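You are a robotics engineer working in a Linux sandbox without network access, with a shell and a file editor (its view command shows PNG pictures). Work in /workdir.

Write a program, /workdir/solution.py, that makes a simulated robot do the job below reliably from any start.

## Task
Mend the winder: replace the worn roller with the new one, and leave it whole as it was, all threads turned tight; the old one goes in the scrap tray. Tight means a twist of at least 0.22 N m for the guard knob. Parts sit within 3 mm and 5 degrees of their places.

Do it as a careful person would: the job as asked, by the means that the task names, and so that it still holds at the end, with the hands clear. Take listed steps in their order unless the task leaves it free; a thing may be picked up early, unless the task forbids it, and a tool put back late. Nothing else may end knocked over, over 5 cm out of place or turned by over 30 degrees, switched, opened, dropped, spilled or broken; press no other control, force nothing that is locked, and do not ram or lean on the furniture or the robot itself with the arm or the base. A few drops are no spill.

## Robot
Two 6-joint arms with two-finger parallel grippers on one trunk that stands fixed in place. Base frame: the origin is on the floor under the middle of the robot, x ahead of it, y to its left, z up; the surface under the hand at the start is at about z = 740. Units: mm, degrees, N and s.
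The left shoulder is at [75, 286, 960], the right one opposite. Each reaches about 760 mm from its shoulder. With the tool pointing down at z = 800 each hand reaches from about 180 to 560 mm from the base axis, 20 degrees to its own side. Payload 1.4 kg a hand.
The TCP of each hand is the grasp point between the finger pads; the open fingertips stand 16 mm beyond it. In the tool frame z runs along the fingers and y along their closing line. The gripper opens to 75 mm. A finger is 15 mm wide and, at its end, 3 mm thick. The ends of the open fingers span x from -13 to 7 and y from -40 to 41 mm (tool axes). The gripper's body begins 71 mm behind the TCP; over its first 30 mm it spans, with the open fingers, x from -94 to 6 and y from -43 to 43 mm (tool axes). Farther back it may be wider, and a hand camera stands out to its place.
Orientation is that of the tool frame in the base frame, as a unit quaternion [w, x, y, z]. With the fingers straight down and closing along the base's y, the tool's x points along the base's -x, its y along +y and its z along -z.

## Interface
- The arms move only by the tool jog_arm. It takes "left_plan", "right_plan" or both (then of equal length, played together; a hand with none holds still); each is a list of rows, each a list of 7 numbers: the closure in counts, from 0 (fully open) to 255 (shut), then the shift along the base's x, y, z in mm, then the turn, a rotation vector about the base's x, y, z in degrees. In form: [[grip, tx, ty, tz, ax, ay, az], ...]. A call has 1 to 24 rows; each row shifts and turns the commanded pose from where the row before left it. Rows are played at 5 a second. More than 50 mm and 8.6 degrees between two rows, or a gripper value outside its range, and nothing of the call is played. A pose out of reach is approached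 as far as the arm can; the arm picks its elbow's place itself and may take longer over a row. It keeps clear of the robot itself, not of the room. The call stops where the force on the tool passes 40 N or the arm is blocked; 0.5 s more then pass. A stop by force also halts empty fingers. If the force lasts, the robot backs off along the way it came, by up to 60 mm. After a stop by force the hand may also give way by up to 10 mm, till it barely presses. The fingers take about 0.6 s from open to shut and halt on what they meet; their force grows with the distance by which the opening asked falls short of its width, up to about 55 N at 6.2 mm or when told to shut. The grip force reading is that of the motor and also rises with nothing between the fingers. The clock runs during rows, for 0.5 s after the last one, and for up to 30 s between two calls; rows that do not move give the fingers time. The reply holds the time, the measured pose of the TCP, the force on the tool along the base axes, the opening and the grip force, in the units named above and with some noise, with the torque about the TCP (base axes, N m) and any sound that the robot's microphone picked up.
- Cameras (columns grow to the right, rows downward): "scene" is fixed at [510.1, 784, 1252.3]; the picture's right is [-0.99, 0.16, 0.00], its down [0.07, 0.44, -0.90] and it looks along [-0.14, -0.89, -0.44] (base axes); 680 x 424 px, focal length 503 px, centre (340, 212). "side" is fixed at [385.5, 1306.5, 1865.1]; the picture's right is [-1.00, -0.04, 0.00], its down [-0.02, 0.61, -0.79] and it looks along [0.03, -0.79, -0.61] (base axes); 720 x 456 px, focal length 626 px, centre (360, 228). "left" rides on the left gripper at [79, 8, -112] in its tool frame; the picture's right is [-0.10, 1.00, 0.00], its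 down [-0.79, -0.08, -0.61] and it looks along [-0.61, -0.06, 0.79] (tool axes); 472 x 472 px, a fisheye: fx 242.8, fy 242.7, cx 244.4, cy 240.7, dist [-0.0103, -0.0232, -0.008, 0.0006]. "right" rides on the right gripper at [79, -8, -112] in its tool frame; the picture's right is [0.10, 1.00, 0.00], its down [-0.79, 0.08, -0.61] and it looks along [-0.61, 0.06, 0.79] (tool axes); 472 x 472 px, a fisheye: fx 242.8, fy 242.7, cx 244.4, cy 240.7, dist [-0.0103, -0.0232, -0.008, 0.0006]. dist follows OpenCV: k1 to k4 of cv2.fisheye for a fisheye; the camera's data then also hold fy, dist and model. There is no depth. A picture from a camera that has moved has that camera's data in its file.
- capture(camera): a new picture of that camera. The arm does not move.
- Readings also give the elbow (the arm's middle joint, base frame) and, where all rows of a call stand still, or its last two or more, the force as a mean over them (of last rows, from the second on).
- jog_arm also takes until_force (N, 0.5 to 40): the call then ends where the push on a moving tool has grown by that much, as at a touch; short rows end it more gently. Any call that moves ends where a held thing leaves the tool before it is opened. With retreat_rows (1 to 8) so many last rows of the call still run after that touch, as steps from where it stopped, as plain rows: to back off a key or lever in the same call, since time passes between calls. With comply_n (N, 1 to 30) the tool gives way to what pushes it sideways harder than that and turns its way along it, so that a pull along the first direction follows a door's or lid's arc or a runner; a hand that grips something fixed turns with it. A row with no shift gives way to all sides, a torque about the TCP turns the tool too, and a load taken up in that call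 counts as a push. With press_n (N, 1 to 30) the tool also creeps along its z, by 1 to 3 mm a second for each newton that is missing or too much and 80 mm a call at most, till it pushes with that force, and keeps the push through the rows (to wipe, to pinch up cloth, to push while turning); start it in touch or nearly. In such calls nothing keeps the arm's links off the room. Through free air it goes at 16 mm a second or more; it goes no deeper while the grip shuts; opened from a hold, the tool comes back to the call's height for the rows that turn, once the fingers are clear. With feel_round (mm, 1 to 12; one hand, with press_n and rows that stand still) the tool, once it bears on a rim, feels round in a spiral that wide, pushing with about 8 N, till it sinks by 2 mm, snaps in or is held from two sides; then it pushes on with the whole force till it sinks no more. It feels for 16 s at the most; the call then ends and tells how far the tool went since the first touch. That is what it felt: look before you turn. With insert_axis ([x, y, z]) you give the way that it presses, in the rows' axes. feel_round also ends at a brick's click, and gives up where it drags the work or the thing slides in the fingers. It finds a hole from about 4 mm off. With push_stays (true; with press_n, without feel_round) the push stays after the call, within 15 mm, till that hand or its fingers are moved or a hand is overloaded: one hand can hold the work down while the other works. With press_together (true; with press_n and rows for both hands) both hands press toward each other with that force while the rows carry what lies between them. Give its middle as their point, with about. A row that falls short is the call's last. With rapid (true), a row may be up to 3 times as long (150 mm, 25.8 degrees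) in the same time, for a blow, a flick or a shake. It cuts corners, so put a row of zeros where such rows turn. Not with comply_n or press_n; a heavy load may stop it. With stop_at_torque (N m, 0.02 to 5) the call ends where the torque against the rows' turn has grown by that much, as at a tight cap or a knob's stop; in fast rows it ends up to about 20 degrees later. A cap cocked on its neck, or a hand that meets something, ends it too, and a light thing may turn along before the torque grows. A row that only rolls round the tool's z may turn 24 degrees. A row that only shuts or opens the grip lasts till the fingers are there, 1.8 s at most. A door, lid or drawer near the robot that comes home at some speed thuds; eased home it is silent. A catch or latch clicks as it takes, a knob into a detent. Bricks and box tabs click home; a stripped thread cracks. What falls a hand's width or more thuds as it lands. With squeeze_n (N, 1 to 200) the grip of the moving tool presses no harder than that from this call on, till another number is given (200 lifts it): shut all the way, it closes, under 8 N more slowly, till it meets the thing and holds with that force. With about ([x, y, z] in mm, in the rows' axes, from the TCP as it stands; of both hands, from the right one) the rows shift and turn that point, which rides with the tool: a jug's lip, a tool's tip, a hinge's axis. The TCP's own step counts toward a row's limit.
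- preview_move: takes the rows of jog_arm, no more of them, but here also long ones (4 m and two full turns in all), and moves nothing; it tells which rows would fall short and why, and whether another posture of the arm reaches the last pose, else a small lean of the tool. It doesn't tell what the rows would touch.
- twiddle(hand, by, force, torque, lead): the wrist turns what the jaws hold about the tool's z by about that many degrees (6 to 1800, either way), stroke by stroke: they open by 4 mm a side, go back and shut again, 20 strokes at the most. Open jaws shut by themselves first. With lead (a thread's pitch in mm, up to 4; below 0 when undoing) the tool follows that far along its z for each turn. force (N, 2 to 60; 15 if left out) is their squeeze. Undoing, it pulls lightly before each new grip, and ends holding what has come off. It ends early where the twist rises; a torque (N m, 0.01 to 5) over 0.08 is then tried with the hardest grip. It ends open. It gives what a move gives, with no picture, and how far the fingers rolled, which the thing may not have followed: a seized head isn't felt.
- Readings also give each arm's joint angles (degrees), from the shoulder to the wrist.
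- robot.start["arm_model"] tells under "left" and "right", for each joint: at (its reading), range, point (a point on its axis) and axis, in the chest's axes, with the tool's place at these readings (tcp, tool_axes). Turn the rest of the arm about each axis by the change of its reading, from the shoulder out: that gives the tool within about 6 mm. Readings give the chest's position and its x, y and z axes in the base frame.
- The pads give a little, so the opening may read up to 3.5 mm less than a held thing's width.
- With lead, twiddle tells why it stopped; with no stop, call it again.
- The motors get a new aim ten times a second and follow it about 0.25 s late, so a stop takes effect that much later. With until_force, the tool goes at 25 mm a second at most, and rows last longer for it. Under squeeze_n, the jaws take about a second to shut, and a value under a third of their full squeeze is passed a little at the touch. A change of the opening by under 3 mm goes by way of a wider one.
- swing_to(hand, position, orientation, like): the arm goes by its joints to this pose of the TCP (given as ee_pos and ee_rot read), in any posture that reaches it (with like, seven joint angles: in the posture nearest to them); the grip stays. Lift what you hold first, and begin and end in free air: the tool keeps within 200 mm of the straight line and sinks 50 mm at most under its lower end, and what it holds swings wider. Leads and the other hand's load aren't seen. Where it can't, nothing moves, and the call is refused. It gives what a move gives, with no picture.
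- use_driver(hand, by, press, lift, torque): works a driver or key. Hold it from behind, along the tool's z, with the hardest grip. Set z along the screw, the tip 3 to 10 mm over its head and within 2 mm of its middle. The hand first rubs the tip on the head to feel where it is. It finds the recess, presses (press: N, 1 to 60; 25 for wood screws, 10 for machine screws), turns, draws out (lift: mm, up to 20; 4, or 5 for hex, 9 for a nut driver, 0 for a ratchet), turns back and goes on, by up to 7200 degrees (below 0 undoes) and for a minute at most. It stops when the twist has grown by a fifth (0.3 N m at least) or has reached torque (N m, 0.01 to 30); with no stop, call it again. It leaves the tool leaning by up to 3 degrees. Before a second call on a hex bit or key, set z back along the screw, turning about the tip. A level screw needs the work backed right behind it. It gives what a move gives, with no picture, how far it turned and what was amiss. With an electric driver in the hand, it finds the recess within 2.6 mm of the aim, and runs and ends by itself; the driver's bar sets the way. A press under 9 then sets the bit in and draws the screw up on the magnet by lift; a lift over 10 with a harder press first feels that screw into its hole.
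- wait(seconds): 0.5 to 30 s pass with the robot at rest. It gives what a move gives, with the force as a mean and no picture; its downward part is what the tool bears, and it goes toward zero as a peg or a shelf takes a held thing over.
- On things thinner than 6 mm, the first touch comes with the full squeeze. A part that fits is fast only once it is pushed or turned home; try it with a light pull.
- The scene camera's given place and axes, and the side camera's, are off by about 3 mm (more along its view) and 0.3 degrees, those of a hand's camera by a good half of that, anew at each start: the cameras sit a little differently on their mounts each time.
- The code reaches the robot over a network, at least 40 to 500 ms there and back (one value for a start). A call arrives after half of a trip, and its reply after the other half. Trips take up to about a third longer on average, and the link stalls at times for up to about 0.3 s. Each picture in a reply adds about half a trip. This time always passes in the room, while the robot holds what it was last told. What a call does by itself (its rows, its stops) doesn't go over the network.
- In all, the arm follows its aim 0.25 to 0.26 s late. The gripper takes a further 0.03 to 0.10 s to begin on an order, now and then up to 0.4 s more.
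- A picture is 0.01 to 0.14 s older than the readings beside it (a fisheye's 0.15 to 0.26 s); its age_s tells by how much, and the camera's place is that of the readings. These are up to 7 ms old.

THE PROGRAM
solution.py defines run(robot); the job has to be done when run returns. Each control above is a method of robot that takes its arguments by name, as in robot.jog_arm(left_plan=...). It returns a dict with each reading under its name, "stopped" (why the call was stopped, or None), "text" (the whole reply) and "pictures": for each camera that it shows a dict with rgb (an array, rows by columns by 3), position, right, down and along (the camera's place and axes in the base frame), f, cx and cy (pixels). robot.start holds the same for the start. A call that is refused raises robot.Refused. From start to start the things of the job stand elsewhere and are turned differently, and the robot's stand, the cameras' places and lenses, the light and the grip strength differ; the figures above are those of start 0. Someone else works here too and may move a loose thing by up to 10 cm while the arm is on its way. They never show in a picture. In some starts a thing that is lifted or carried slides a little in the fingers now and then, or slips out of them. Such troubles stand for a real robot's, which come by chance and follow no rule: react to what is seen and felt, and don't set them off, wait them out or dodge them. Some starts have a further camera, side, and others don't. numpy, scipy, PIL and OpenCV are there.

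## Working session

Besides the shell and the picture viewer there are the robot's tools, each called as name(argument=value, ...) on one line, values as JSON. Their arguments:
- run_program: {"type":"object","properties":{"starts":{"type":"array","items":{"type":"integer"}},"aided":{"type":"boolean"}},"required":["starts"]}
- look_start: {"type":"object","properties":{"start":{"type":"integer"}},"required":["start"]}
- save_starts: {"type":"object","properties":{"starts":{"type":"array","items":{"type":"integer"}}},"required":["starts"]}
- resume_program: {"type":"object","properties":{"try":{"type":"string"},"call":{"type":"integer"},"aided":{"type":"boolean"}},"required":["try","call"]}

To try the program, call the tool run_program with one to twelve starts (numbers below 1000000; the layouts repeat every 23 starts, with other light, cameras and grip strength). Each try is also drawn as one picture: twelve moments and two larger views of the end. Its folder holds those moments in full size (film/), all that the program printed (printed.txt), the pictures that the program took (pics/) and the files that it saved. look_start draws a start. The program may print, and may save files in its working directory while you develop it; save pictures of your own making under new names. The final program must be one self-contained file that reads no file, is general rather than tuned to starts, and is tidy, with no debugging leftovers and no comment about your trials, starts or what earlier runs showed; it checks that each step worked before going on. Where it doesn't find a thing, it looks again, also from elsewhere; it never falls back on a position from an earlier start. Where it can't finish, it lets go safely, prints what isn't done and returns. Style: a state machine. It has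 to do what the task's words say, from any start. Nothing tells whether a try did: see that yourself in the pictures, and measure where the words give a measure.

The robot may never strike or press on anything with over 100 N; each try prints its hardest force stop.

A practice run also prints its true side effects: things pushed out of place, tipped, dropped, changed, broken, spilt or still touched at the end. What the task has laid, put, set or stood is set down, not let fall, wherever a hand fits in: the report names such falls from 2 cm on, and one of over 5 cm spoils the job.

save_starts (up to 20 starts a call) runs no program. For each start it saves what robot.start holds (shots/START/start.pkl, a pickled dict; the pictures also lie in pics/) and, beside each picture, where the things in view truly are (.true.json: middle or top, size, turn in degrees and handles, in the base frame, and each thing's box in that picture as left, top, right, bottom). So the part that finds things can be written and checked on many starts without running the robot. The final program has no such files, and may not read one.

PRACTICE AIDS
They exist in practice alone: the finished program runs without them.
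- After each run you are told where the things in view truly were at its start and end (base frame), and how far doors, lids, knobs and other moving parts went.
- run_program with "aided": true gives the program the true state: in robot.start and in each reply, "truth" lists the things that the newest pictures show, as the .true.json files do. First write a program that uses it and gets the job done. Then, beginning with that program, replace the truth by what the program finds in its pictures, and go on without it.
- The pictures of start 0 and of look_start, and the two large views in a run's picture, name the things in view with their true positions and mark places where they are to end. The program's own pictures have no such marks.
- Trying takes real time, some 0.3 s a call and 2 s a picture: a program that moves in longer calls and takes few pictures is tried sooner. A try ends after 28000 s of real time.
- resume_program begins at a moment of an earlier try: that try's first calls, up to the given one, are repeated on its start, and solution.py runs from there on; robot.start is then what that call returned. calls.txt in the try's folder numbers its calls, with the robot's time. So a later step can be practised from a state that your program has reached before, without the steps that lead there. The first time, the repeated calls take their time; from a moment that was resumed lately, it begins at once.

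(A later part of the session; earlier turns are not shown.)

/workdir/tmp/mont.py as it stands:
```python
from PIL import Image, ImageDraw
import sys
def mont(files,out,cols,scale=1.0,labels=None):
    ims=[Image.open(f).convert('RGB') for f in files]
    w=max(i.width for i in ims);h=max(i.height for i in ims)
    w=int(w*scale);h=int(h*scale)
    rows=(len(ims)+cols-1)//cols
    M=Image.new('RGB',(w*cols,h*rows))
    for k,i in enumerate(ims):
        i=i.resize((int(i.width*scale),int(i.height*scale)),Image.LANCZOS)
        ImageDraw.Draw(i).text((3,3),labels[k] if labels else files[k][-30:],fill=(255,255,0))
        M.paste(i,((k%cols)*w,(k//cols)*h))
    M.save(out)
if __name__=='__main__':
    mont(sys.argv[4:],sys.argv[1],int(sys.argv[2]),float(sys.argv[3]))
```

View /workdir/tmp/a.png

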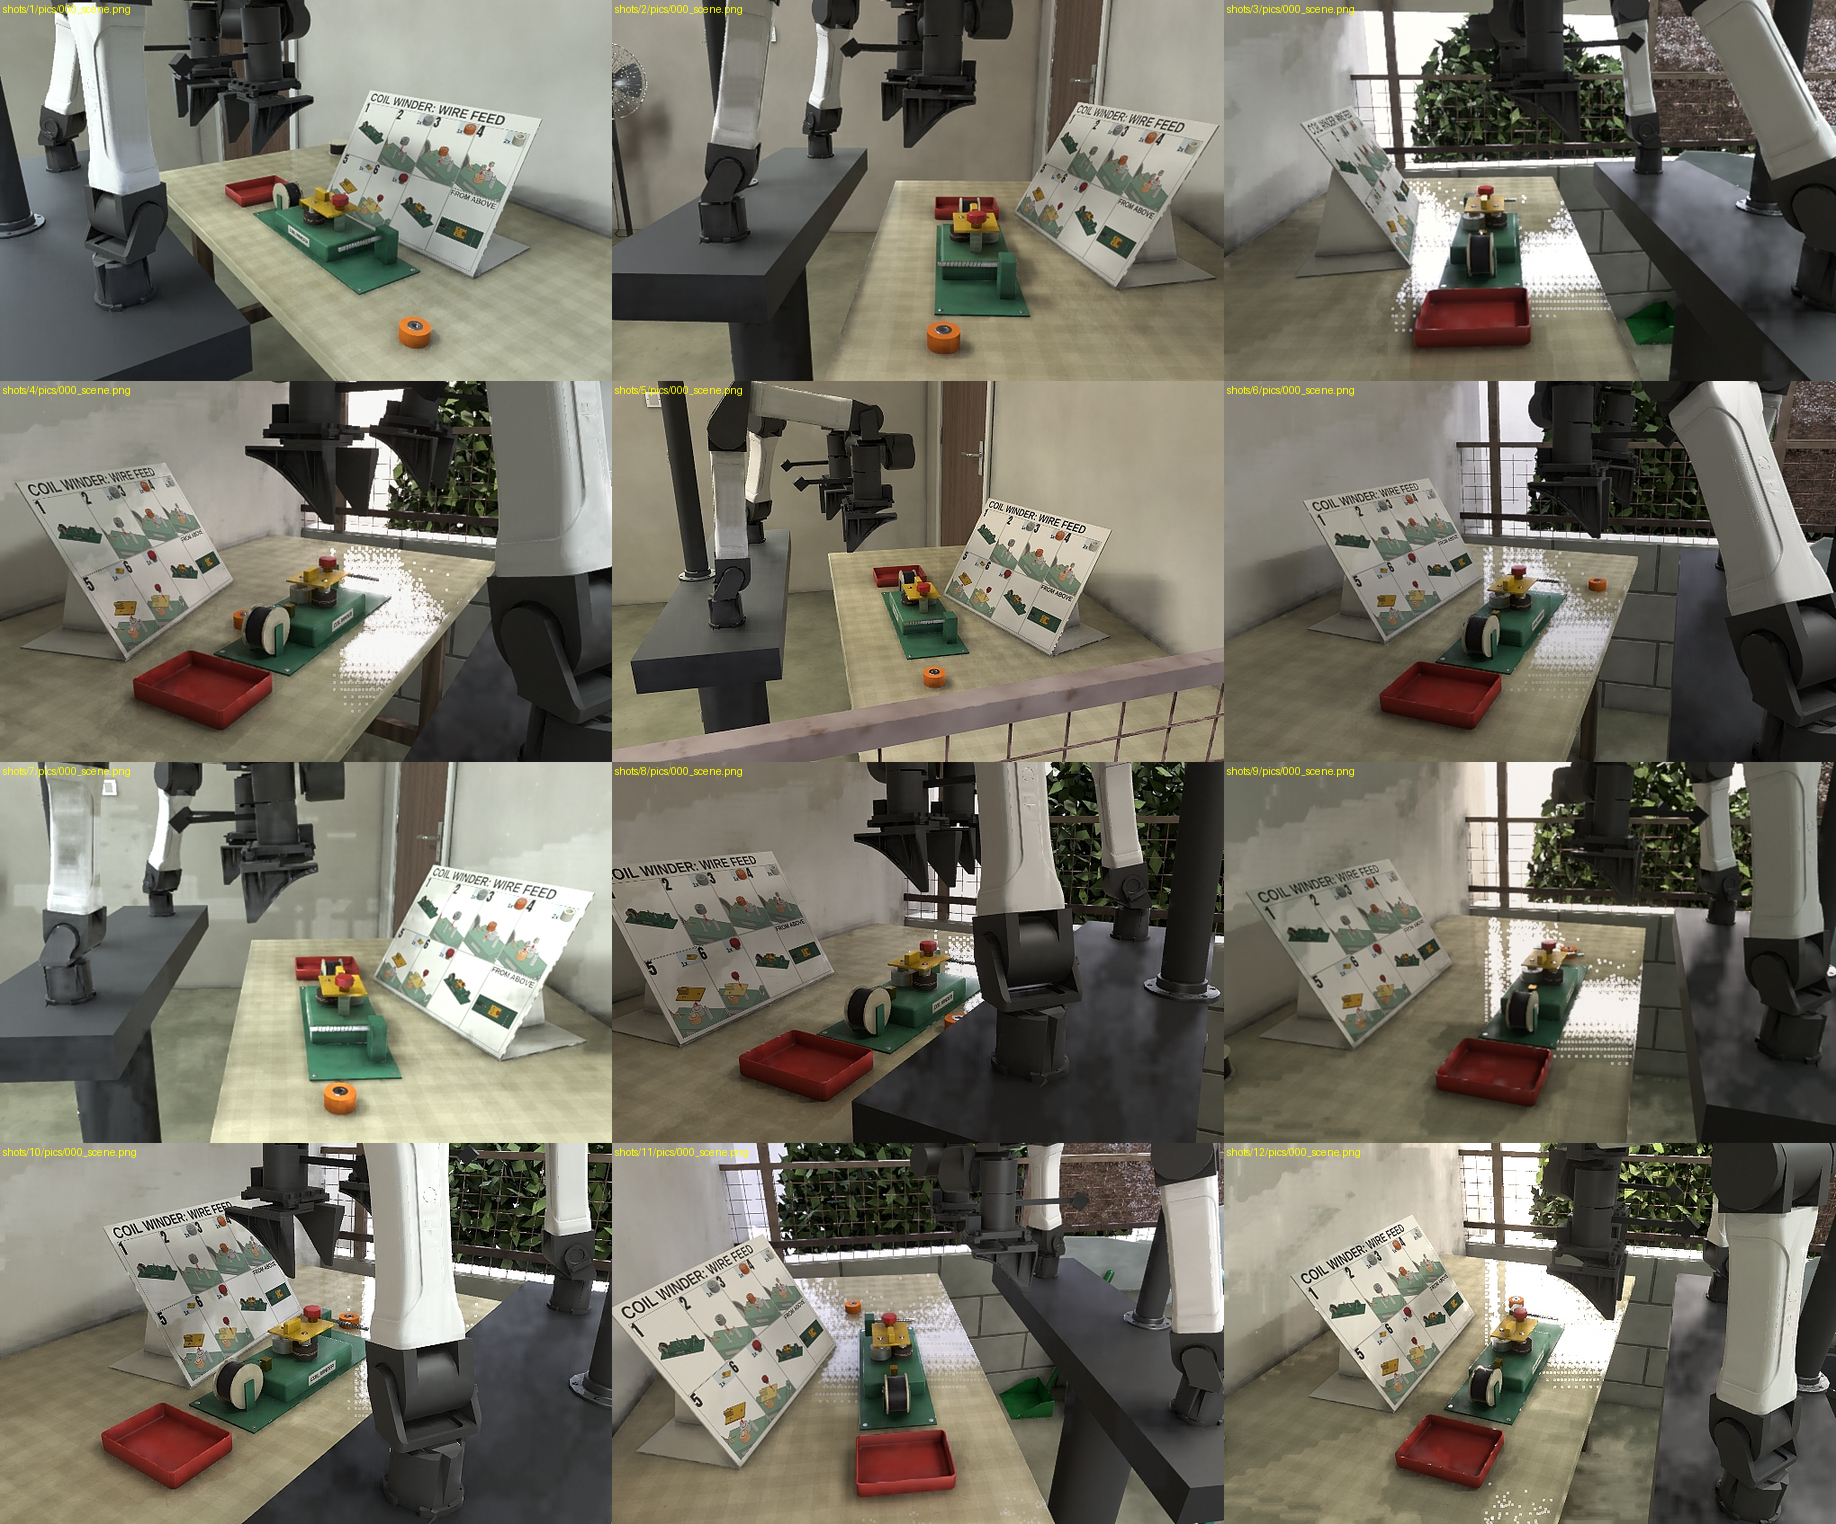

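View /workdir/tmp/b.png

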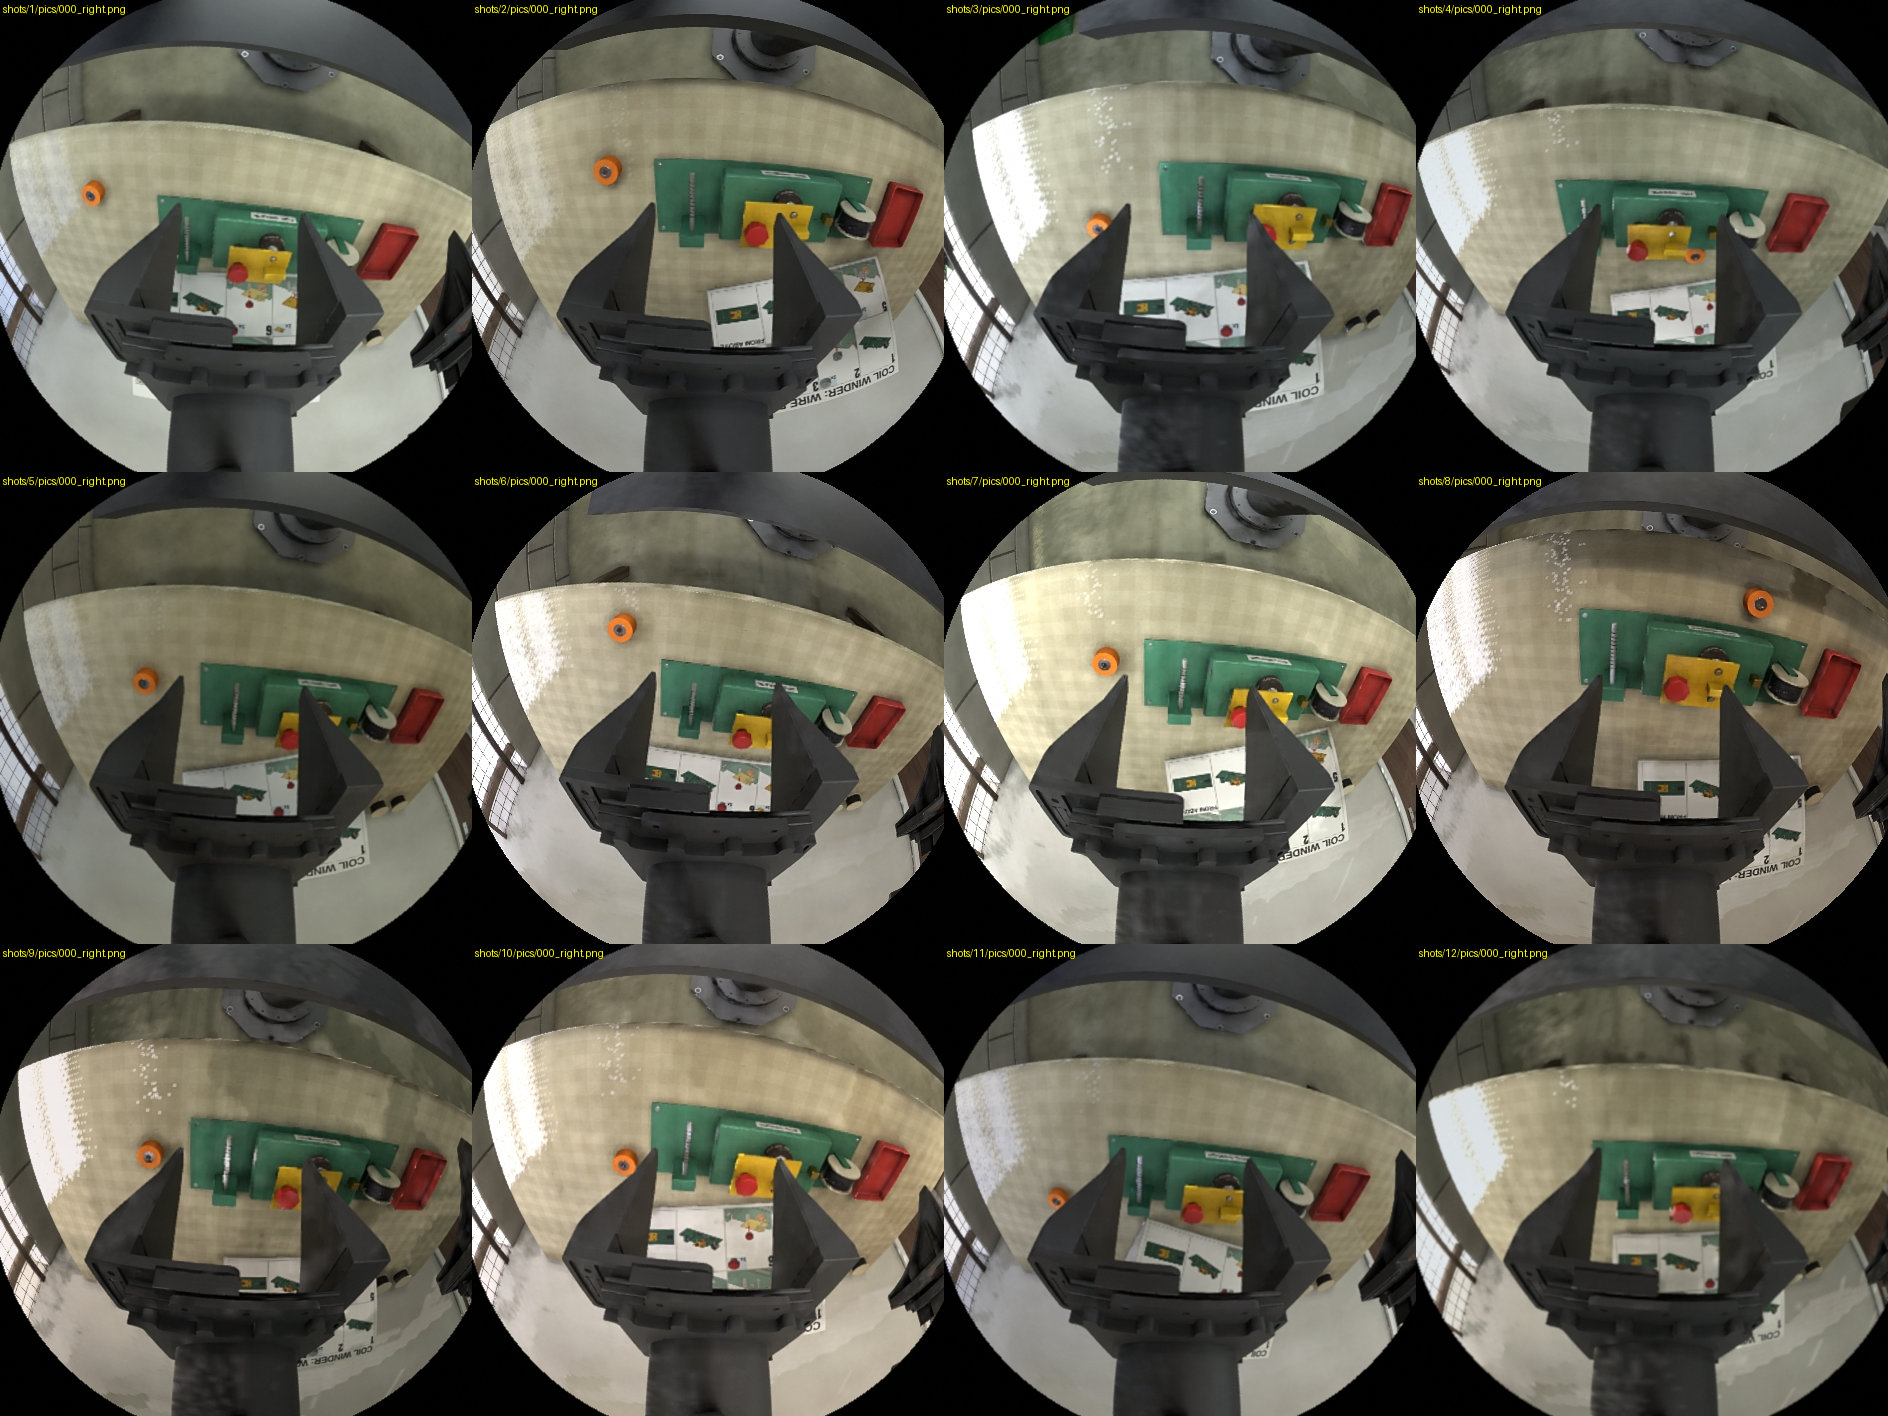

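```bash
cd /workdir; cat > solution.py <<'E'
import numpy as np, pickle
from scipy.spatial.transform import Rotation as Rot
def Rq(q): return Rot.from_quat([q[1],q[2],q[3],q[0]]).as_matrix()
def down(yaw=0,pitch=0,roll=0):
    return Rot.from_euler('z',yaw,degrees=True).as_matrix()@Rot.from_euler('y',pitch,degrees=True).as_matrix()@Rot.from_euler('x',roll,degrees=True).as_matrix()@np.diag([-1.,1,-1])
def run(robot):
    r=robot.start
    T={t['name']:t for t in r['truth']} if isinstance(r['truth'],list) else r['truth']
    print(r['truth'])
    g=np.array(T['roller guard']['centre'])
    log=[]
    cmd={h:[np.array(r[h+'_ee_pos']),Rq(r[h+'_ee_rot'])] for h in ('left','right')}
    def go(h,p,R,grip=0):
        p=np.array(p,float)
        dp=p-cmd[h][0]; dr=Rot.from_matrix(R@cmd[h][1].T).as_rotvec(degrees=True)
        n=int(max(1,np.ceil(np.linalg.norm(dp)/25),np.ceil(np.linalg.norm(dr)/6)))
        rows=[[grip,*(dp/n),*(dr/n)]]*n+[[grip,0,0,0,0,0,0]]*2
        while rows:
            r=robot.jog_arm(**{h+'_plan':rows[:24]}); rows=rows[24:]
        cmd[h]=[p,R]
        print(h,p,'err',np.round(np.array(r[h+'_ee_pos'])-p,1),np.round(Rot.from_matrix(Rq(r[h+'_ee_rot'])@R.T).as_rotvec(degrees=True),1),r['stopped'],r[h+'_ft_force'],r[h+'_joint angles'],list(r['pictures']))
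        return r
    r=go('left',[280,280,1000],down())
    print(r['text'])
    for d,o in [((-60,0,130),(0,0,0)),((0,0,100),(0,0,0)),((0,-30,55),(0,0,0)),((-25,20,55),(0,0,0)),((-90,0,30),(0,0,0)),((-110,0,-20),(0,0,0)),((-110,-40,-20),(0,-20,0)),((-90,-40,60),(0,0,0)),((0,-110,60),(60,0,0)),((0,-110,60),(90,0,0)),((0,-30,60),(90,0,0)),((0,0,60),(0,20,0)),((0,60,60),(0,0,0)),((0,90,60),(-60,0,0)),((0,0,100),(0,0,0))]:
        r=go('right',g+d,down(*o))
        c=robot.capture(camera='right')
        log.append(c)
    print(c['text'])
    pickle.dump(log,open('log.pkl','wb'))
E
```

```text
(no output)
```

run_program(starts=[0], aided=true)

```text
start 0: the program ran to its end; ended at 33 s after 31 calls; force stops 0; side effects: none; picture: runs/003_start0/film.png
truly, at the start (base frame, mm): roller middle [389.0, -334.0, 752.0], turned -133.0 degrees; idler wheel middle [458.0, -50.0, 795.0], turned -90.0 degrees; roller guard middle [435.0, -72.0, 833.0], turned -90.0 degrees; guard knob middle [435.0, -105.0, 838.0], turned -90.0 degrees; worn roller middle [413.0, -50.0, 795.0], turned -90.0 degrees; scrap tray top [435.0, 240.0, 744.0], turned 0.0 degrees; scrap tray middle [435.0, 240.0, 754.0], turned 0.0 degrees
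truly, at the end (base frame, mm): roller middle [389.0, -334.0, 752.0], turned -133.0 degrees; idler wheel middle [458.0, -50.0, 795.0], turned -90.0 degrees; roller guard middle [435.0, -72.0, 833.0], turned -90.0 degrees; guard knob middle [435.0, -105.0, 838.0], turned -90.0 degrees; worn roller middle [413.0, -50.0, 795.0], turned -90.0 degrees; scrap tray top [435.0, 240.0, 744.0], turned 0.0 degrees; scrap tray middle [435.0, 240.0, 754.0], turned 0.0 degrees; leaflet middle [726.0, 11.0, 873.0], turned -110.0 degrees
 [78.9, 299.6, 1224.7]
right_ee_pos: [296.1, -148.7, 998.8]
right_ee_rot: [-0.002, -0.008, 1.0, 0.008]
right_ft_force: [-0.5, 0.7, -0.8]
right_mean force: [-0.11, -0.09, 0.24]
right_moment: [-0.02, 0.02, 0.02]
right_finger_gap: 74.8
right_grip_force: 0.0
right_joint angles: [28.0, 10.1, 0.0, 89.4, 80.3, 89.1, 27.2]
right_elbow: [118.1, -268.1, 1220.0]
left joints allow a turn about the tool's z of: [130.0, -120.0]
chest position: [0.2, 0.1, 960.0]
chest axes: [[1.0, 0.0, 0.0], [0.0, 1.0, 0.0], [0.0, 0.0, 1.0]]
right [375. -72. 963.] err [-1.4 -0.9  0.7] [ 1.  -0.1  0.2] None [-4.7, -2.6, -1.8] [32.1, 34.7, 0.0, 62.9, 81.8, 89.2, 31.9] []
right [435. -72. 933.] err [18.4 14.9  0.5] [ 3.8 -5.3 -0.6] None [-6.1, -3.5, -3.5] [28.8, 51.1, 0.0, 41.0, 81.3, 89.3, 29.3] []
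right [ 435. -102.  888.] err [-6.4  0.6 -9.8] [-0.2  2.1 -0.5] None [5.0, 2.5, -0.5] [25.4, 47.5, 0.0, 61.2, 73.2, 89.3, 25.9] []
right [410. -52. 888.] err [-5.7 -2.6 -9.6] [-0.3  1.8  0.6] None [-1.5, -1.2, -1.5] [32.1, 47.7, 0.0, 60.8, 73.2, 89.3, 31.5] []
right [345. -72. 863.] err [-1.7 -1.9 -8.8] [-0.5  1.8  0.2] None [3.3, 2.5, -0.3] [34.4, 34.0, 0.0, 89.7, 58.0, 89.3, 34.1] []
right [325. -72. 813.] err [ 0.7 -0.2 -1.1] [0.3 0.8 0.2] None [2.0, 1.1, 0.7] [36.1, 34.2, 0.0, 99.7, 46.6, 89.3, 35.8] []
right [ 325. -112.  813.] err [-3.3 -0.1 -4.7] [ 0.2  1.6 -0.4] None [2.4, 1.9, -0.6] [36.7, 17.5, 0.0, 125.7, 21.9, 100.8, 35.7] []
right [ 345. -112.  893.] err [-3.3  0.   1.3] [-0.3 -1.1 -0.3] None [-2.1, -0.3, -0.1] [30.3, 24.3, 0.0, 94.5, 60.4, 90.8, 30.6] []
right [ 435. -182.  893.] err [ 0.  -0.6  4.3] [-0.1 -1.4 -0.4] None [-2.8, -1.1, -0.3] [21.6, 35.1, 0.0, 77.3, 66.3, 90.6, -38.0] []
right [ 435. -182.  893.] err [-0.6 -4.9 -8.1] [-1.3  1.3 -1.5] None [3.8, 1.6, 0.5] [23.0, 34.1, 0.0, 82.2, 65.4, 90.6, -65.7] []
right [ 435. -102.  893.] err [-1.1 -2.2  6.3] [-0.  -1.   0.5] None [-4.9, -2.1, -0.5] [32.9, 39.9, 0.0, 69.1, 70.2, 90.5, -57.6] []
right [435. -72. 893.] err [20.3 -6.3 -1.1] [ 10.6 -18.1  63. ] None [-6.0, -4.5, -2.2] [32.3, 55.7, 0.0, 42.6, 81.4, 90.4, -31.2] []
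right [435. -12. 893.] err [ -3.2 -21.5 -13.4] [-10.3  -8.7  62. ] None [3.3, 2.8, 0.4] [41.6, 48.5, 0.0, 59.3, 65.7, 101.0, -21.3] []
right [435.  18. 893.] err [ 18.2 -14.7   0.9] [-15.7  -8.8  90.2] None [-5.0, -5.8, -2.9] [41.3, 62.3, 0.0, 29.5, 79.1, 103.5, 9.4] []
right [435. -72. 933.] err [ -2.6 -35.7 -11.4] [ -8.2 -12.2  89.6] None [3.6, 2.9, -0.5] [34.4, 27.1, 0.0, 85.2, 55.5, 95.2, -56.3] []
taken
```

```bash
cd /workdir; ls runs/003_start0 runs/003_start0/pics; head -c 2500 runs/003_start0/printed.txt; cat runs/003_start0/calls.txt | head -20; python3 tmp/mont.py tmp/a.png 4 1 runs/003_start0/pics/*right.png
```

```text
runs/003_start0:
calls.txt
film
film.png
log.pkl
pics
printed.txt
solution.py

runs/003_start0/pics:
000_left.json
000_left.png
000_right.json
000_right.png
000_scene.json
000_scene.png
000_side.json
000_side.png
003_right.json
003_right.png
006_right.json
006_right.png
008_right.json
008_right.png
010_right.json
010_right.png
013_right.json
013_right.png
015_right.json
015_right.png
017_right.json
017_right.png
020_right.json
020_right.png
022_right.json
022_right.png
025_right.json
025_right.png
027_right.json
027_right.png
029_right.json
029_right.png
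032_right.json
032_right.png
034_right.json
034_right.png
036_right.json
036_right.png
[{'name': 'roller', 'centre': [389.0, -334.0, 752.0], 'size': [44.0, 44.0, 24.0], 'yaw': -133.0, 'tilt': 0, 'foot_top_z': [740.0, 764.0]}, {'name': 'idler wheel', 'centre': [458.0, -50.0, 795.0], 'size': [44.0, 44.0, 24.0], 'yaw': -90.0, 'tilt': 0, 'foot_top_z': [783.0, 807.0]}, {'name': 'roller guard', 'centre': [435.0, -72.0, 833.0], 'size': [100.0, 76.0, 24.0], 'yaw': -90.0, 'tilt': 0, 'foot_top_z': [821.0, 845.0]}, {'name': 'guard knob', 'centre': [435.0, -105.0, 838.0], 'size': [34.0, 34.0, 26.0], 'yaw': -90.0, 'tilt': 0, 'foot_top_z': [825.0, 851.0]}, {'name': 'worn roller', 'centre': [413.0, -50.0, 795.0], 'size': [44.0, 44.0, 24.0], 'yaw': -90.0, 'tilt': 0, 'foot_top_z': [783.0, 807.0]}, {'name': 'scrap tray', 'top': [435.0, 240.0, 744.0], 'size': [140.0, 100.0], 'yaw': 0.0}, {'name': 'scrap tray', 'centre': [435.0, 240.0, 754.0], 'size': [150.0, 110.0, 28.0], 'yaw': 0.0, 'tilt': 0, 'foot_top_z': [740.0, 768.0]}]
left [ 280.  280. 1000.] err [ 2.3 -0.6  1.2] [0.  0.6 0.3] None [2.9, -0.8, 1.9] [4.3, -0.5, 0.0, 100.4, 80.7, 90.0, 4.7] []
t: 2.8
left_ee_pos: [282.3, 279.4, 1001.2]
left_ee_rot: [-0.005, -0.003, 1.0, 0.0]
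left_ft_force: [2.9, -0.8, 1.9]
left_mean force: [3.1, -0.64, 1.69]
left_moment: [-0.01, 0.01, 0.04]
left_finger_gap: 74.8
left_grip_force: 0.0
left_joint angles: [4.3, -0.5, 0.0, 100.4, 80.7, 90.0, 4.7]
left_elbow: [78.9, 299.6, 1224.7]
right_ee_pos: [296.1, -148.7, 998.8]
right_ee_rot: [-0.002, -0.008, 1.0, 0.008]
right_ft_force: [-0.5, 0.7, -0.8]
right_mean force: [-0.11, -0.09, 0.24]
right_moment: [-0.02, 0.02, 0.02]
right_finger_gap: 74.8
right_grip_force: 0.0
right_joint angles: [28.0, 10.1, 0.0, 89.4, 80.3, 89.1, 27.2]
right_elbow: [118.1, -268.1, 1220.0]
left joints allow a turn about the tool's z of: [130.0, -120.0]
chest position: [0.2, 0.1, 960.0]
chest axes: [[1.0, 0.0, 0.0], [0.0, 1.0, 0.0], [0.0, 0.0, 1.0]]
right [375. -72. 963.] err [-1.4 -0.9  0.7] [ 1.  -0.1  0.2] None [-4.7, -2.6, -1.8] [32.1, 34.7, 0.0, 62.9, 81.8, 89.2, 31.9] []
right [435. -72. 933.] err [18.4 14.9  0.5] [ 3.8 -5.3 -0.6] None [-6.1, -3.5, -3.5] [28.8, 51.1, 0.0, 41.0, 81.3, 89.3, 29.3] []
right [ 435. -102.  888.] err [-6.4  0.6 -9.8] [-0.2  2.1 -0.5] None [5.0, 2.5, -0.5] [25.4, 47.5, 0.0, 61.2, 73.2, 89.3, 25.9] []
right [410. -52. 888.] err [-5.7 -2.6 -9.6] [-0.3  1.8  0.6] None [-1.5, -1.2, -1.5] [32.1, 47.7, 0.0, 60.8, 73.2, 89.3, 31.5] []
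right [345. -72. 863.] err [-1.7 -1.9 -8.8] [-0.5  1.8  0.2] None [3.3, 2.5, -0.3] [34.4, 34.0, 0.0, 89.1 2.8 s jog_arm
2 4.8 s jog_arm
3 4.8 s capture
4 6.5 s jog_arm
5 6.5 s capture
6 8.1 s jog_arm
7 8.2 s capture
8 9.8 s jog_arm
9 9.9 s capture
10 11.5 s jog_arm
11 11.5 s capture
12 13.2 s jog_arm
13 13.2 s capture
14 15.1 s jog_arm
15 15.2 s capture
16 17.0 s jog_arm
17 17.1 s capture
18 20.2 s jog_arm
19 20.3 s capture
20 22.3 s jog_arm
```

View /workdir/tmp/a.png

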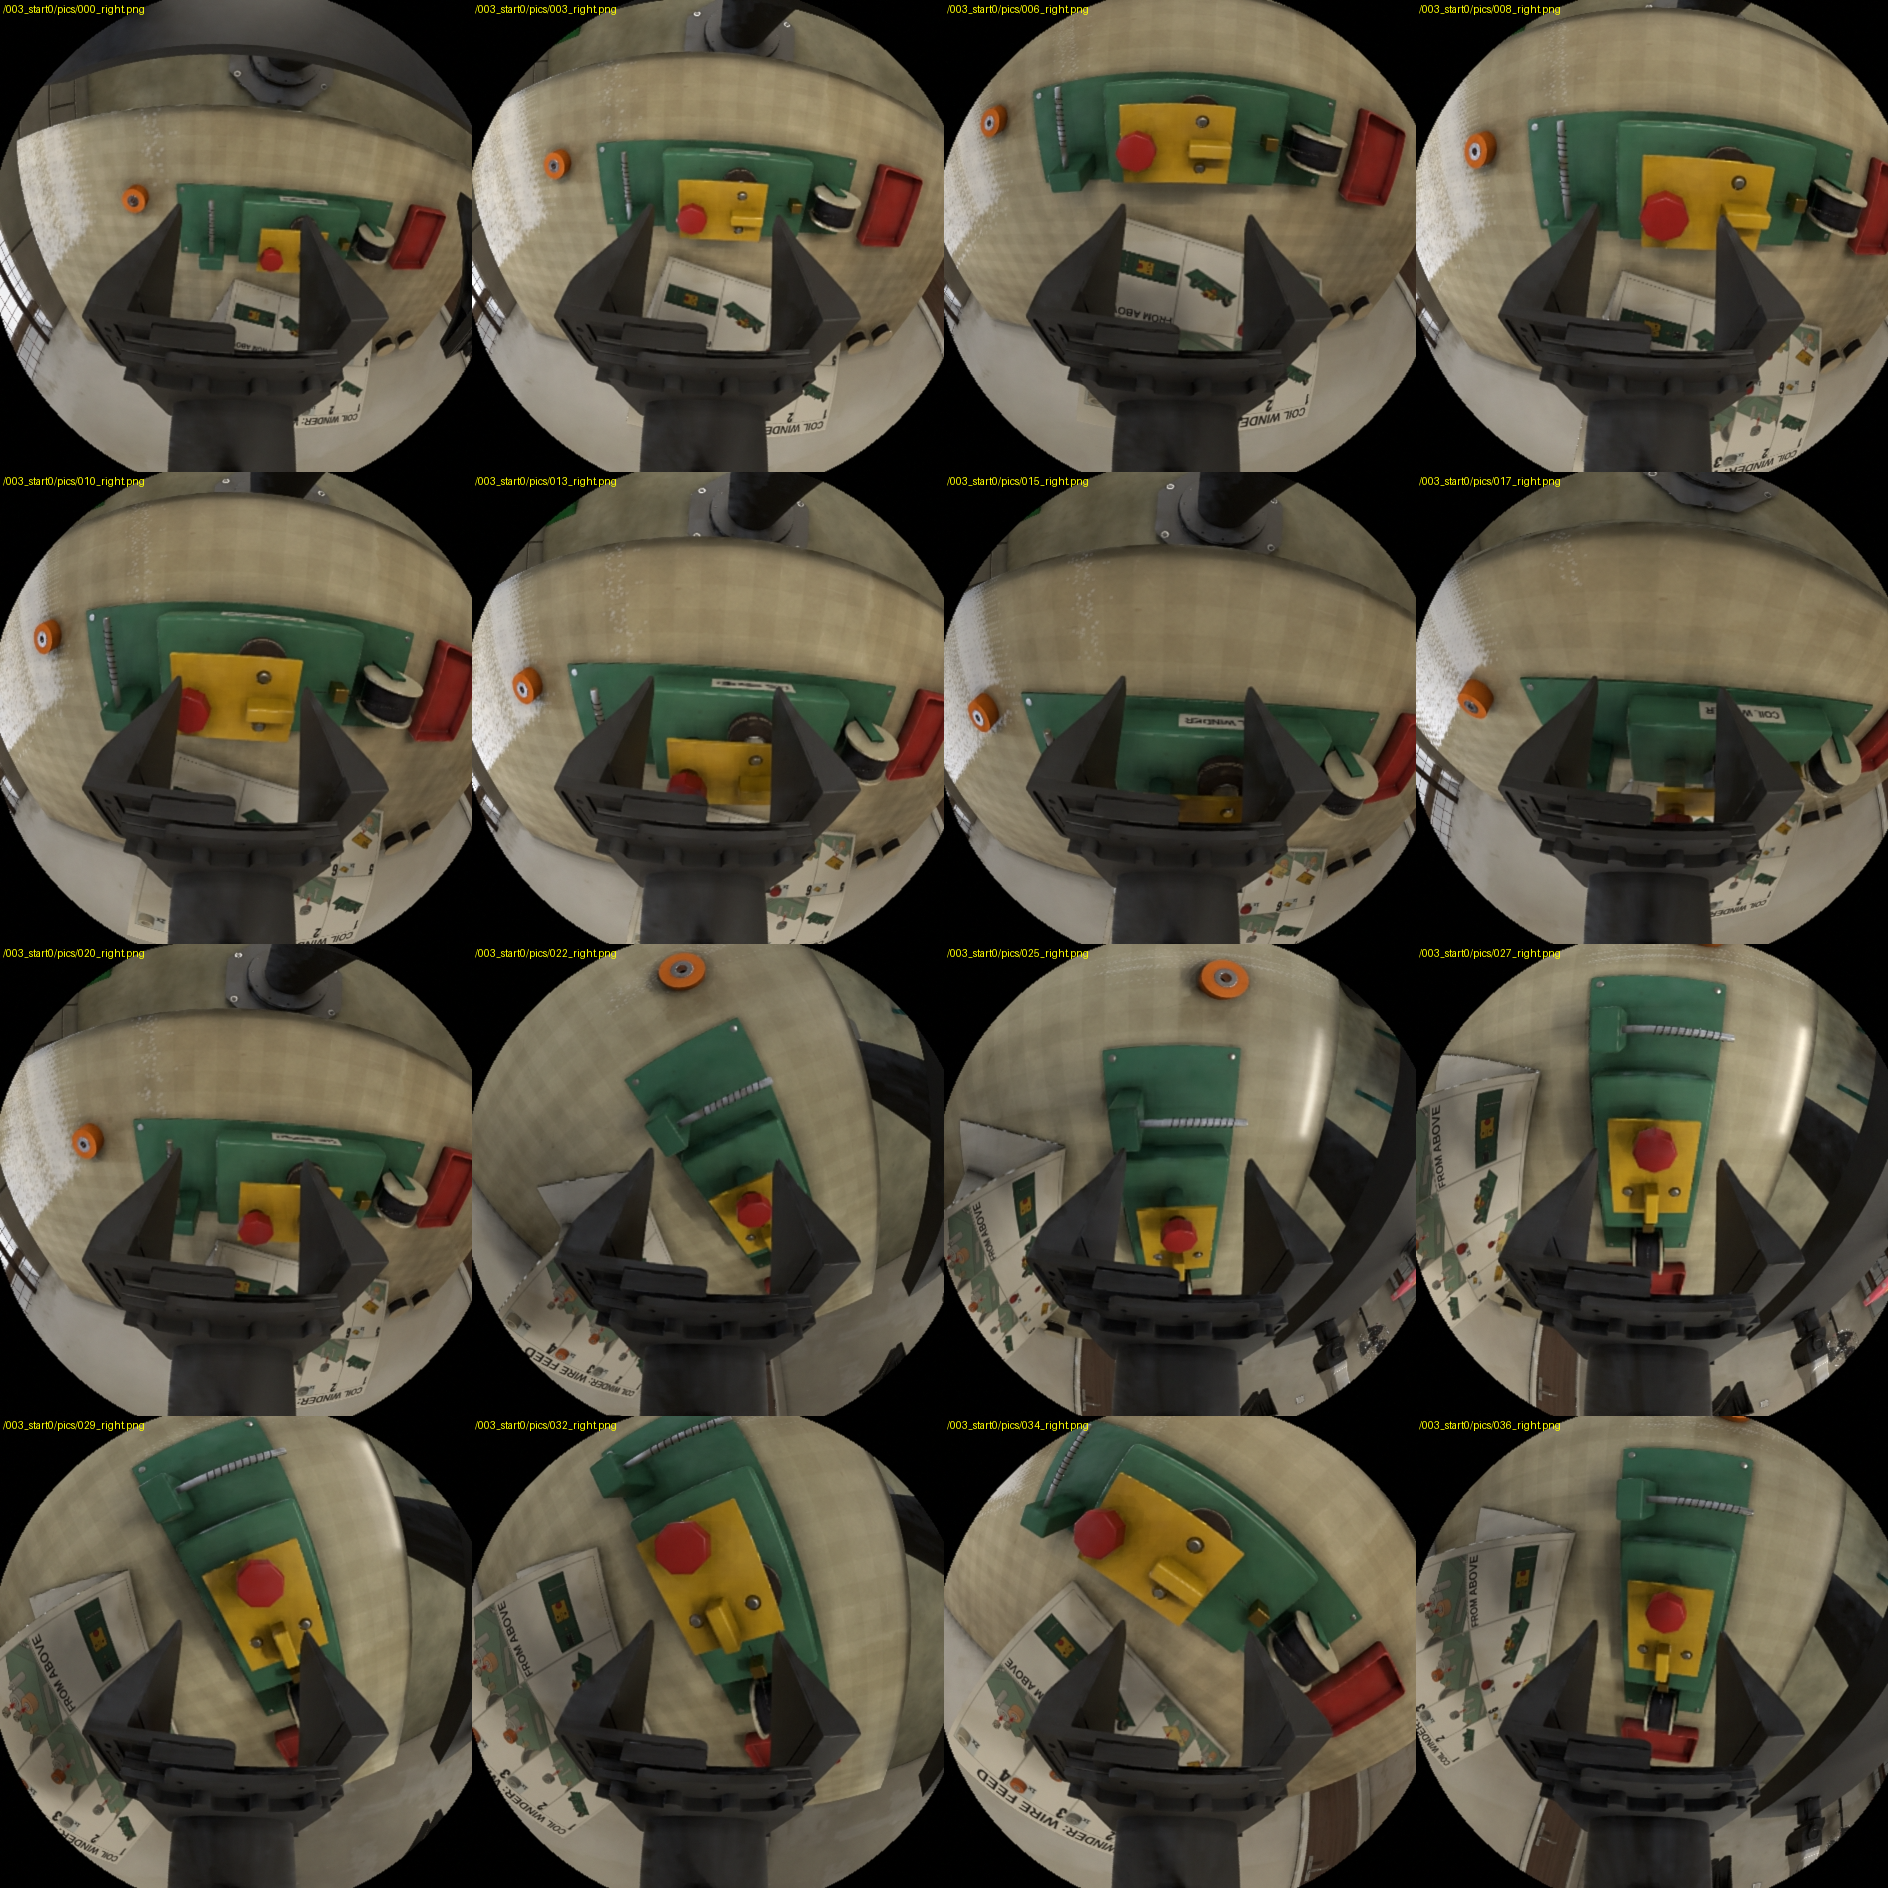

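```bash
cd /workdir; cat > tmp/zoom.py <<'E'
import sys,cv2,numpy as np
def zoom(f,x0,y0,x1,y1,k,grid=20):
    im=cv2.imread(f)[y0:y1,x0:x1]
    im=cv2.resize(im,None,fx=k,fy=k,interpolation=cv2.INTER_CUBIC)
    for x in range((x0//grid+1)*grid,x1,grid):
        X=int((x-x0+.5)*k); cv2.line(im,(X,0),(X,8),(255,255,255)); cv2.putText(im,str(x),(X-10,20),0,.35,(0,255,255))
    for y in range((y0//grid+1)*grid,y1,grid):
        Y=int((y-y0+.5)*k); cv2.line(im,(0,Y),(8,Y),(255,255,255)); cv2.putText(im,str(y),(10,Y+3),0,.35,(0,255,255))
    return im
if __name__=='__main__':
    a=sys.argv
    cv2.imwrite(a[1],np.vstack([zoom(f,*map(int,a[2:7])) for f in a[7:]]))
E
python3 tmp/zoom.py tmp/a.png 60 90 460 290 4 runs/003_start0/pics/008_right.png runs/003_start0/pics/010_right.png
```

```text
(no output)
```

View /workdir/tmp/a.png

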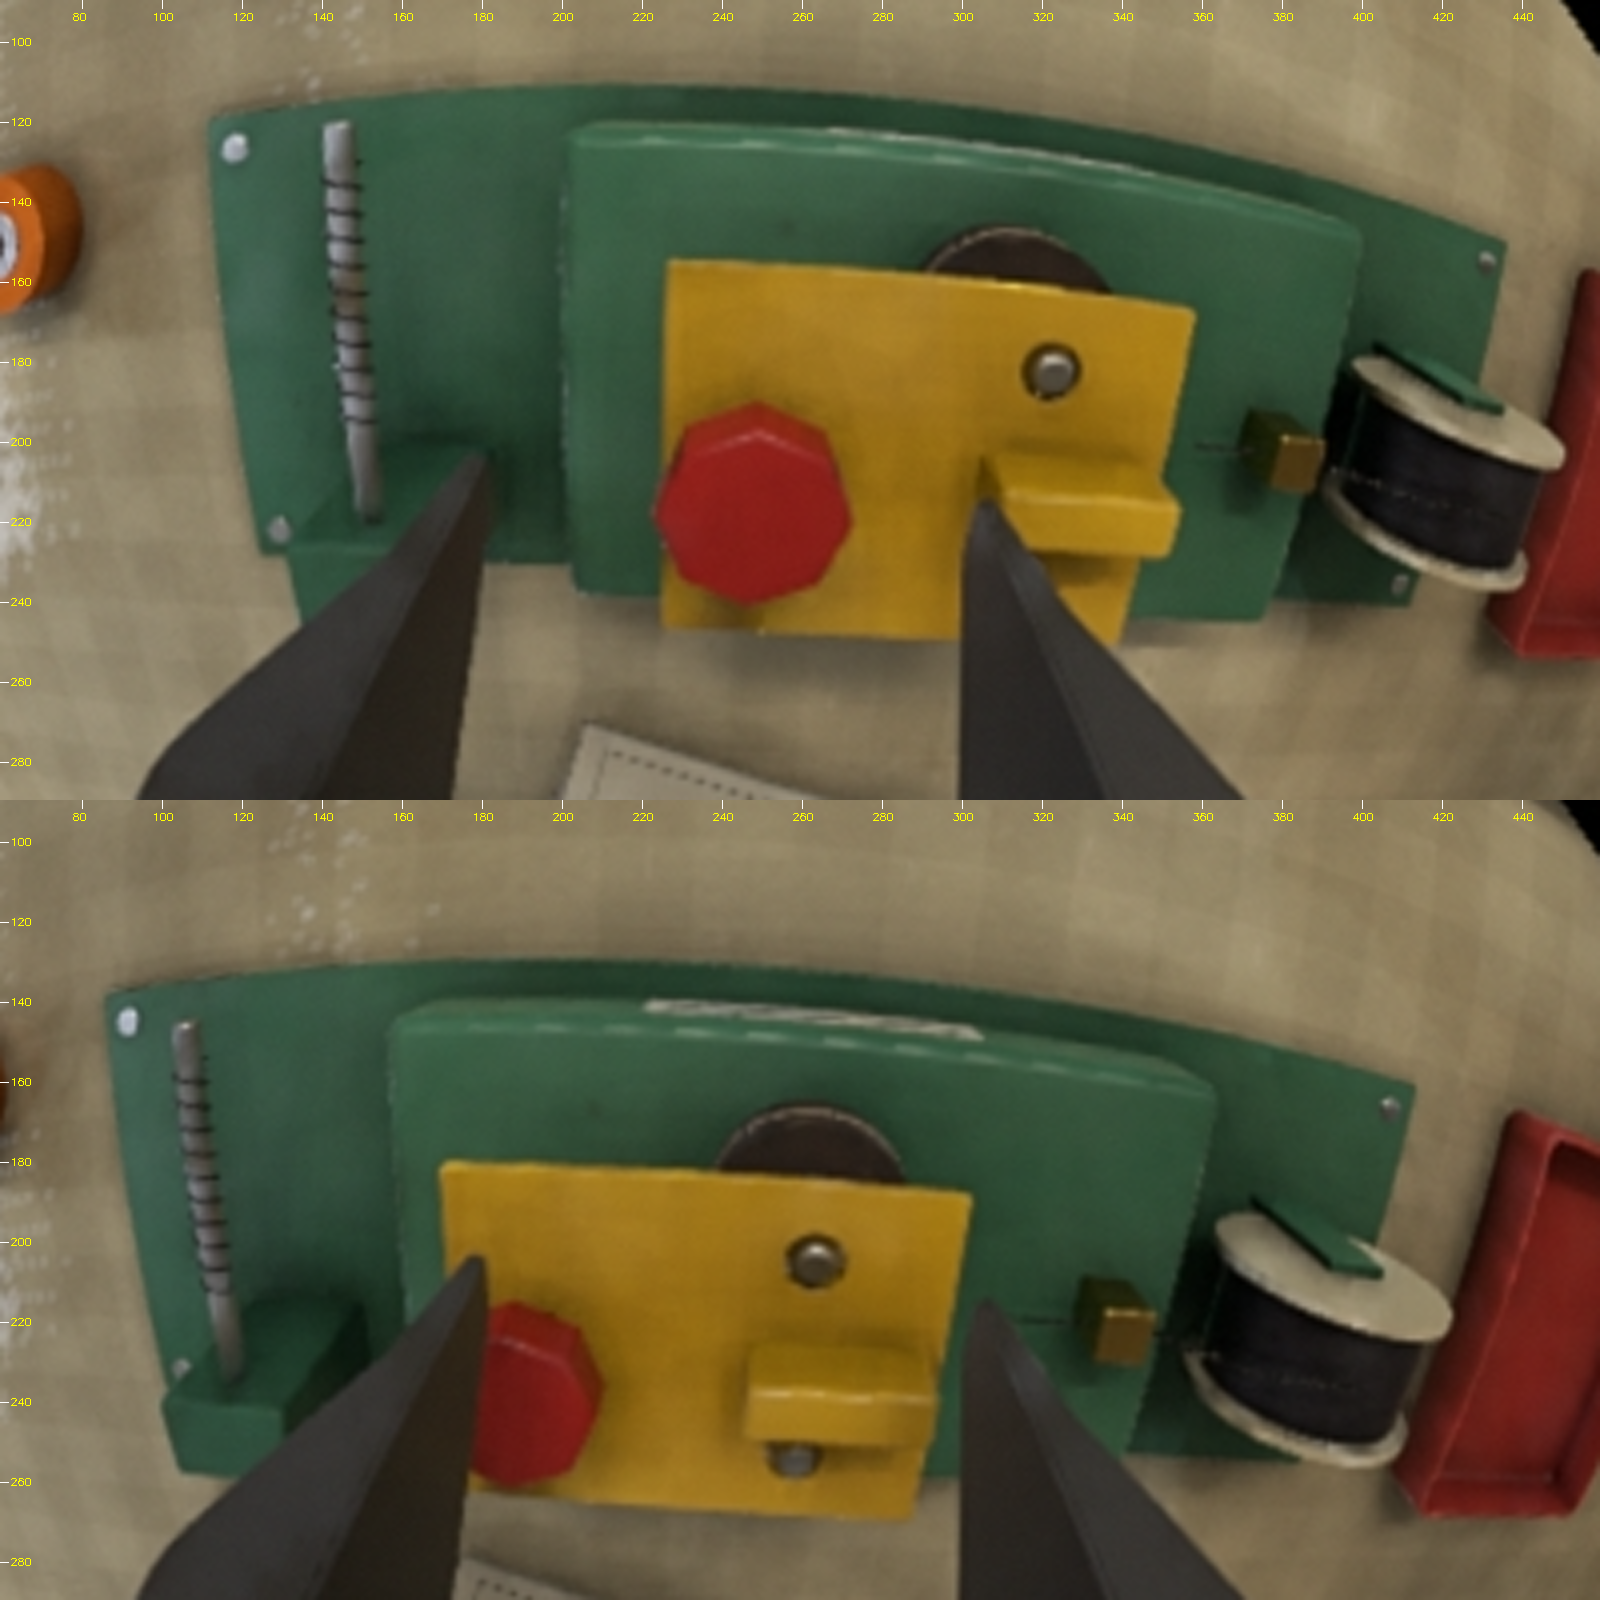

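```bash
cd /workdir; cat > tmp/cam.py <<'E'
import numpy as np, json, cv2
from scipy.spatial.transform import Rotation as Rot
class Cam:
    def __init__(s,d):
        s.p=np.array(d['position'],float); R=np.array([d['right'],d['down'],d['along']],float).T
        U,_,V=np.linalg.svd(R); s.R=U@V
        s.f=d['f'];s.fy=d.get('fy',d['f']);s.cx=d['cx'];s.cy=d['cy'];s.k=np.array(d['dist']) if 'dist' in d else None
        s.rgb=d.get('rgb')
    def pix(s,c):
        c=np.asarray(c,float)
        if s.k is None: return np.stack([s.cx+s.f*c[...,0]/c[...,2],s.cy+s.fy*c[...,1]/c[...,2]],-1)
        r=np.hypot(c[...,0],c[...,1])+1e-12; t=np.arctan2(r,c[...,2]);t2=t*t
        d=t*(1+t2*(s.k[0]+t2*(s.k[1]+t2*(s.k[2]+t2*s.k[3]))))/r
        return np.stack([s.cx+s.f*d*c[...,0],s.cy+s.fy*d*c[...,1]],-1)
    def proj(s,P): return s.pix((np.asarray(P,float)-s.p)@s.R)
    def ray(s,uv):
        uv=np.asarray(uv,float); x=(uv[...,0]-s.cx)/s.f; y=(uv[...,1]-s.cy)/s.fy
        if s.k is None: c=np.stack([x,y,np.ones_like(x)],-1); return c/np.linalg.norm(c,axis=-1,keepdims=True)@s.R.T
        d=np.hypot(x,y)+1e-12;t=d.copy()
        for i in range(10):
            t2=t*t;t=d/(1+t2*(s.k[0]+t2*(s.k[1]+t2*(s.k[2]+t2*s.k[3]))))
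        return np.stack([np.sin(t)*x/d,np.sin(t)*y/d,np.cos(t)],-1)@s.R.T
    def hit(s,uv,z):
        d=s.ray(uv); return s.p+d*((z-s.p[2])/d[...,2])[...,None]
    def moved(s,x):
        import copy
        c=copy.copy(s); c.p=s.p+x[:3]; c.R=Rot.from_rotvec(np.radians(x[3:6])).as_matrix()@s.R; return c
def load(f):
    d=json.load(open(f[:-4]+'.json')); d['rgb']=cv2.imread(f)[...,::-1].copy(); return Cam(d)
E
cat > tmp/g1.py <<'E'
import sys; sys.path.insert(0,'tmp')
from cam import *
from scipy.optimize import least_squares
np.set_printoptions(precision=1,suppress=True,linewidth=160)
O=np.array([435,-50,740.])
def px(X,Y,k=0): return np.array([60+X/4-.5,90+(Y-800*k)/4-.5])
obs={'008':dict(g00=px(668,261),g01=px(1195,310),g10=px(663,628),pin=px(1053,372),s00=px(235,148),s10=px(280,528),s01=px(1487,262),s11=px(1400,584),p00=px(209,118),p01=px(1507,241),p11=px(1410,605),p10=px(262,553),b00=px(570,140),b01=px(1360,238),b11=px(1262,621),b10=px(572,594)),
'010':dict(g00=px(441,1163,1),g01=px(973,1194,1),g11=px(912,1520,1),pin=px(816,1263,1),s00=px(127,1022,1),s01=px(1390,1108,1),p00=px(105,997,1),p01=px(1416,1083,1),b00=px(392,1030,1),b01=px(1214,1095,1))}
def model(q):
    a,y0,y1,ins,zp,b,b0,b1=q
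    return dict(g00=[-38,-72,85],g01=[-38,28,85],g10=[38,-72,85],g11=[38,28,85],pin=[-22.5,0,zp],s00=[-a+ins,y0+ins,5],s01=[-a+ins,y1-ins,5],s10=[a-ins,y0+ins,5],s11=[a-ins,y1-ins,5],p00=[-a,y0,3],p01=[-a,y1,3],p10=[a,y0,3],p11=[a,y1,3],b00=[-b,b0,42],b01=[-b,b1,42],b10=[b,b0,42],b11=[b,b1,42])
cams={k:load(f'runs/003_start0/pics/{k}_right.png') for k in obs}
def res(x):
    m=model(x[12:]);r=[]
    for i,k in enumerate(obs):
        c=cams[k].moved(x[6*i:6*i+6])
        for n,uv in obs[k].items(): r+=list(c.proj(O+m[n])-uv)
    return np.array(r)
s=least_squares(res,np.r_[np.zeros(12),65,-200,160,8,88,55,-110,70])
print(s.x,s.fun)
E
python3 tmp/g1.py
```

```text
[  10.4   -1.6    2.7   -0.8    4.6   -2.7   14.3   -3.7    2.5   -1.2    4.7   -2.8   69.7 -209.9  190.     9.8   87.1   56.9  -97.4   95.7] [-0.3 -0.1  0.  -0.1 -0.2 -0.6  0.1  0.1 -0.  -0.2  0.   0.3  0.1  0.2  0.2 -0.2 -0.2  0.1 -0.1  0.  -0.6 -0.  -0.  -0.  -0.5  0.1  0.2  0.1 -0.1  0.6  1.2
  0.  -0.1  0.2 -0.1 -0.   0.3 -0.3  0.3 -0.2  0.2  0.3  0.2  0.1  0.1 -0.5 -0.1  0.2 -0.6  0.2 -0.2  0.2]
```

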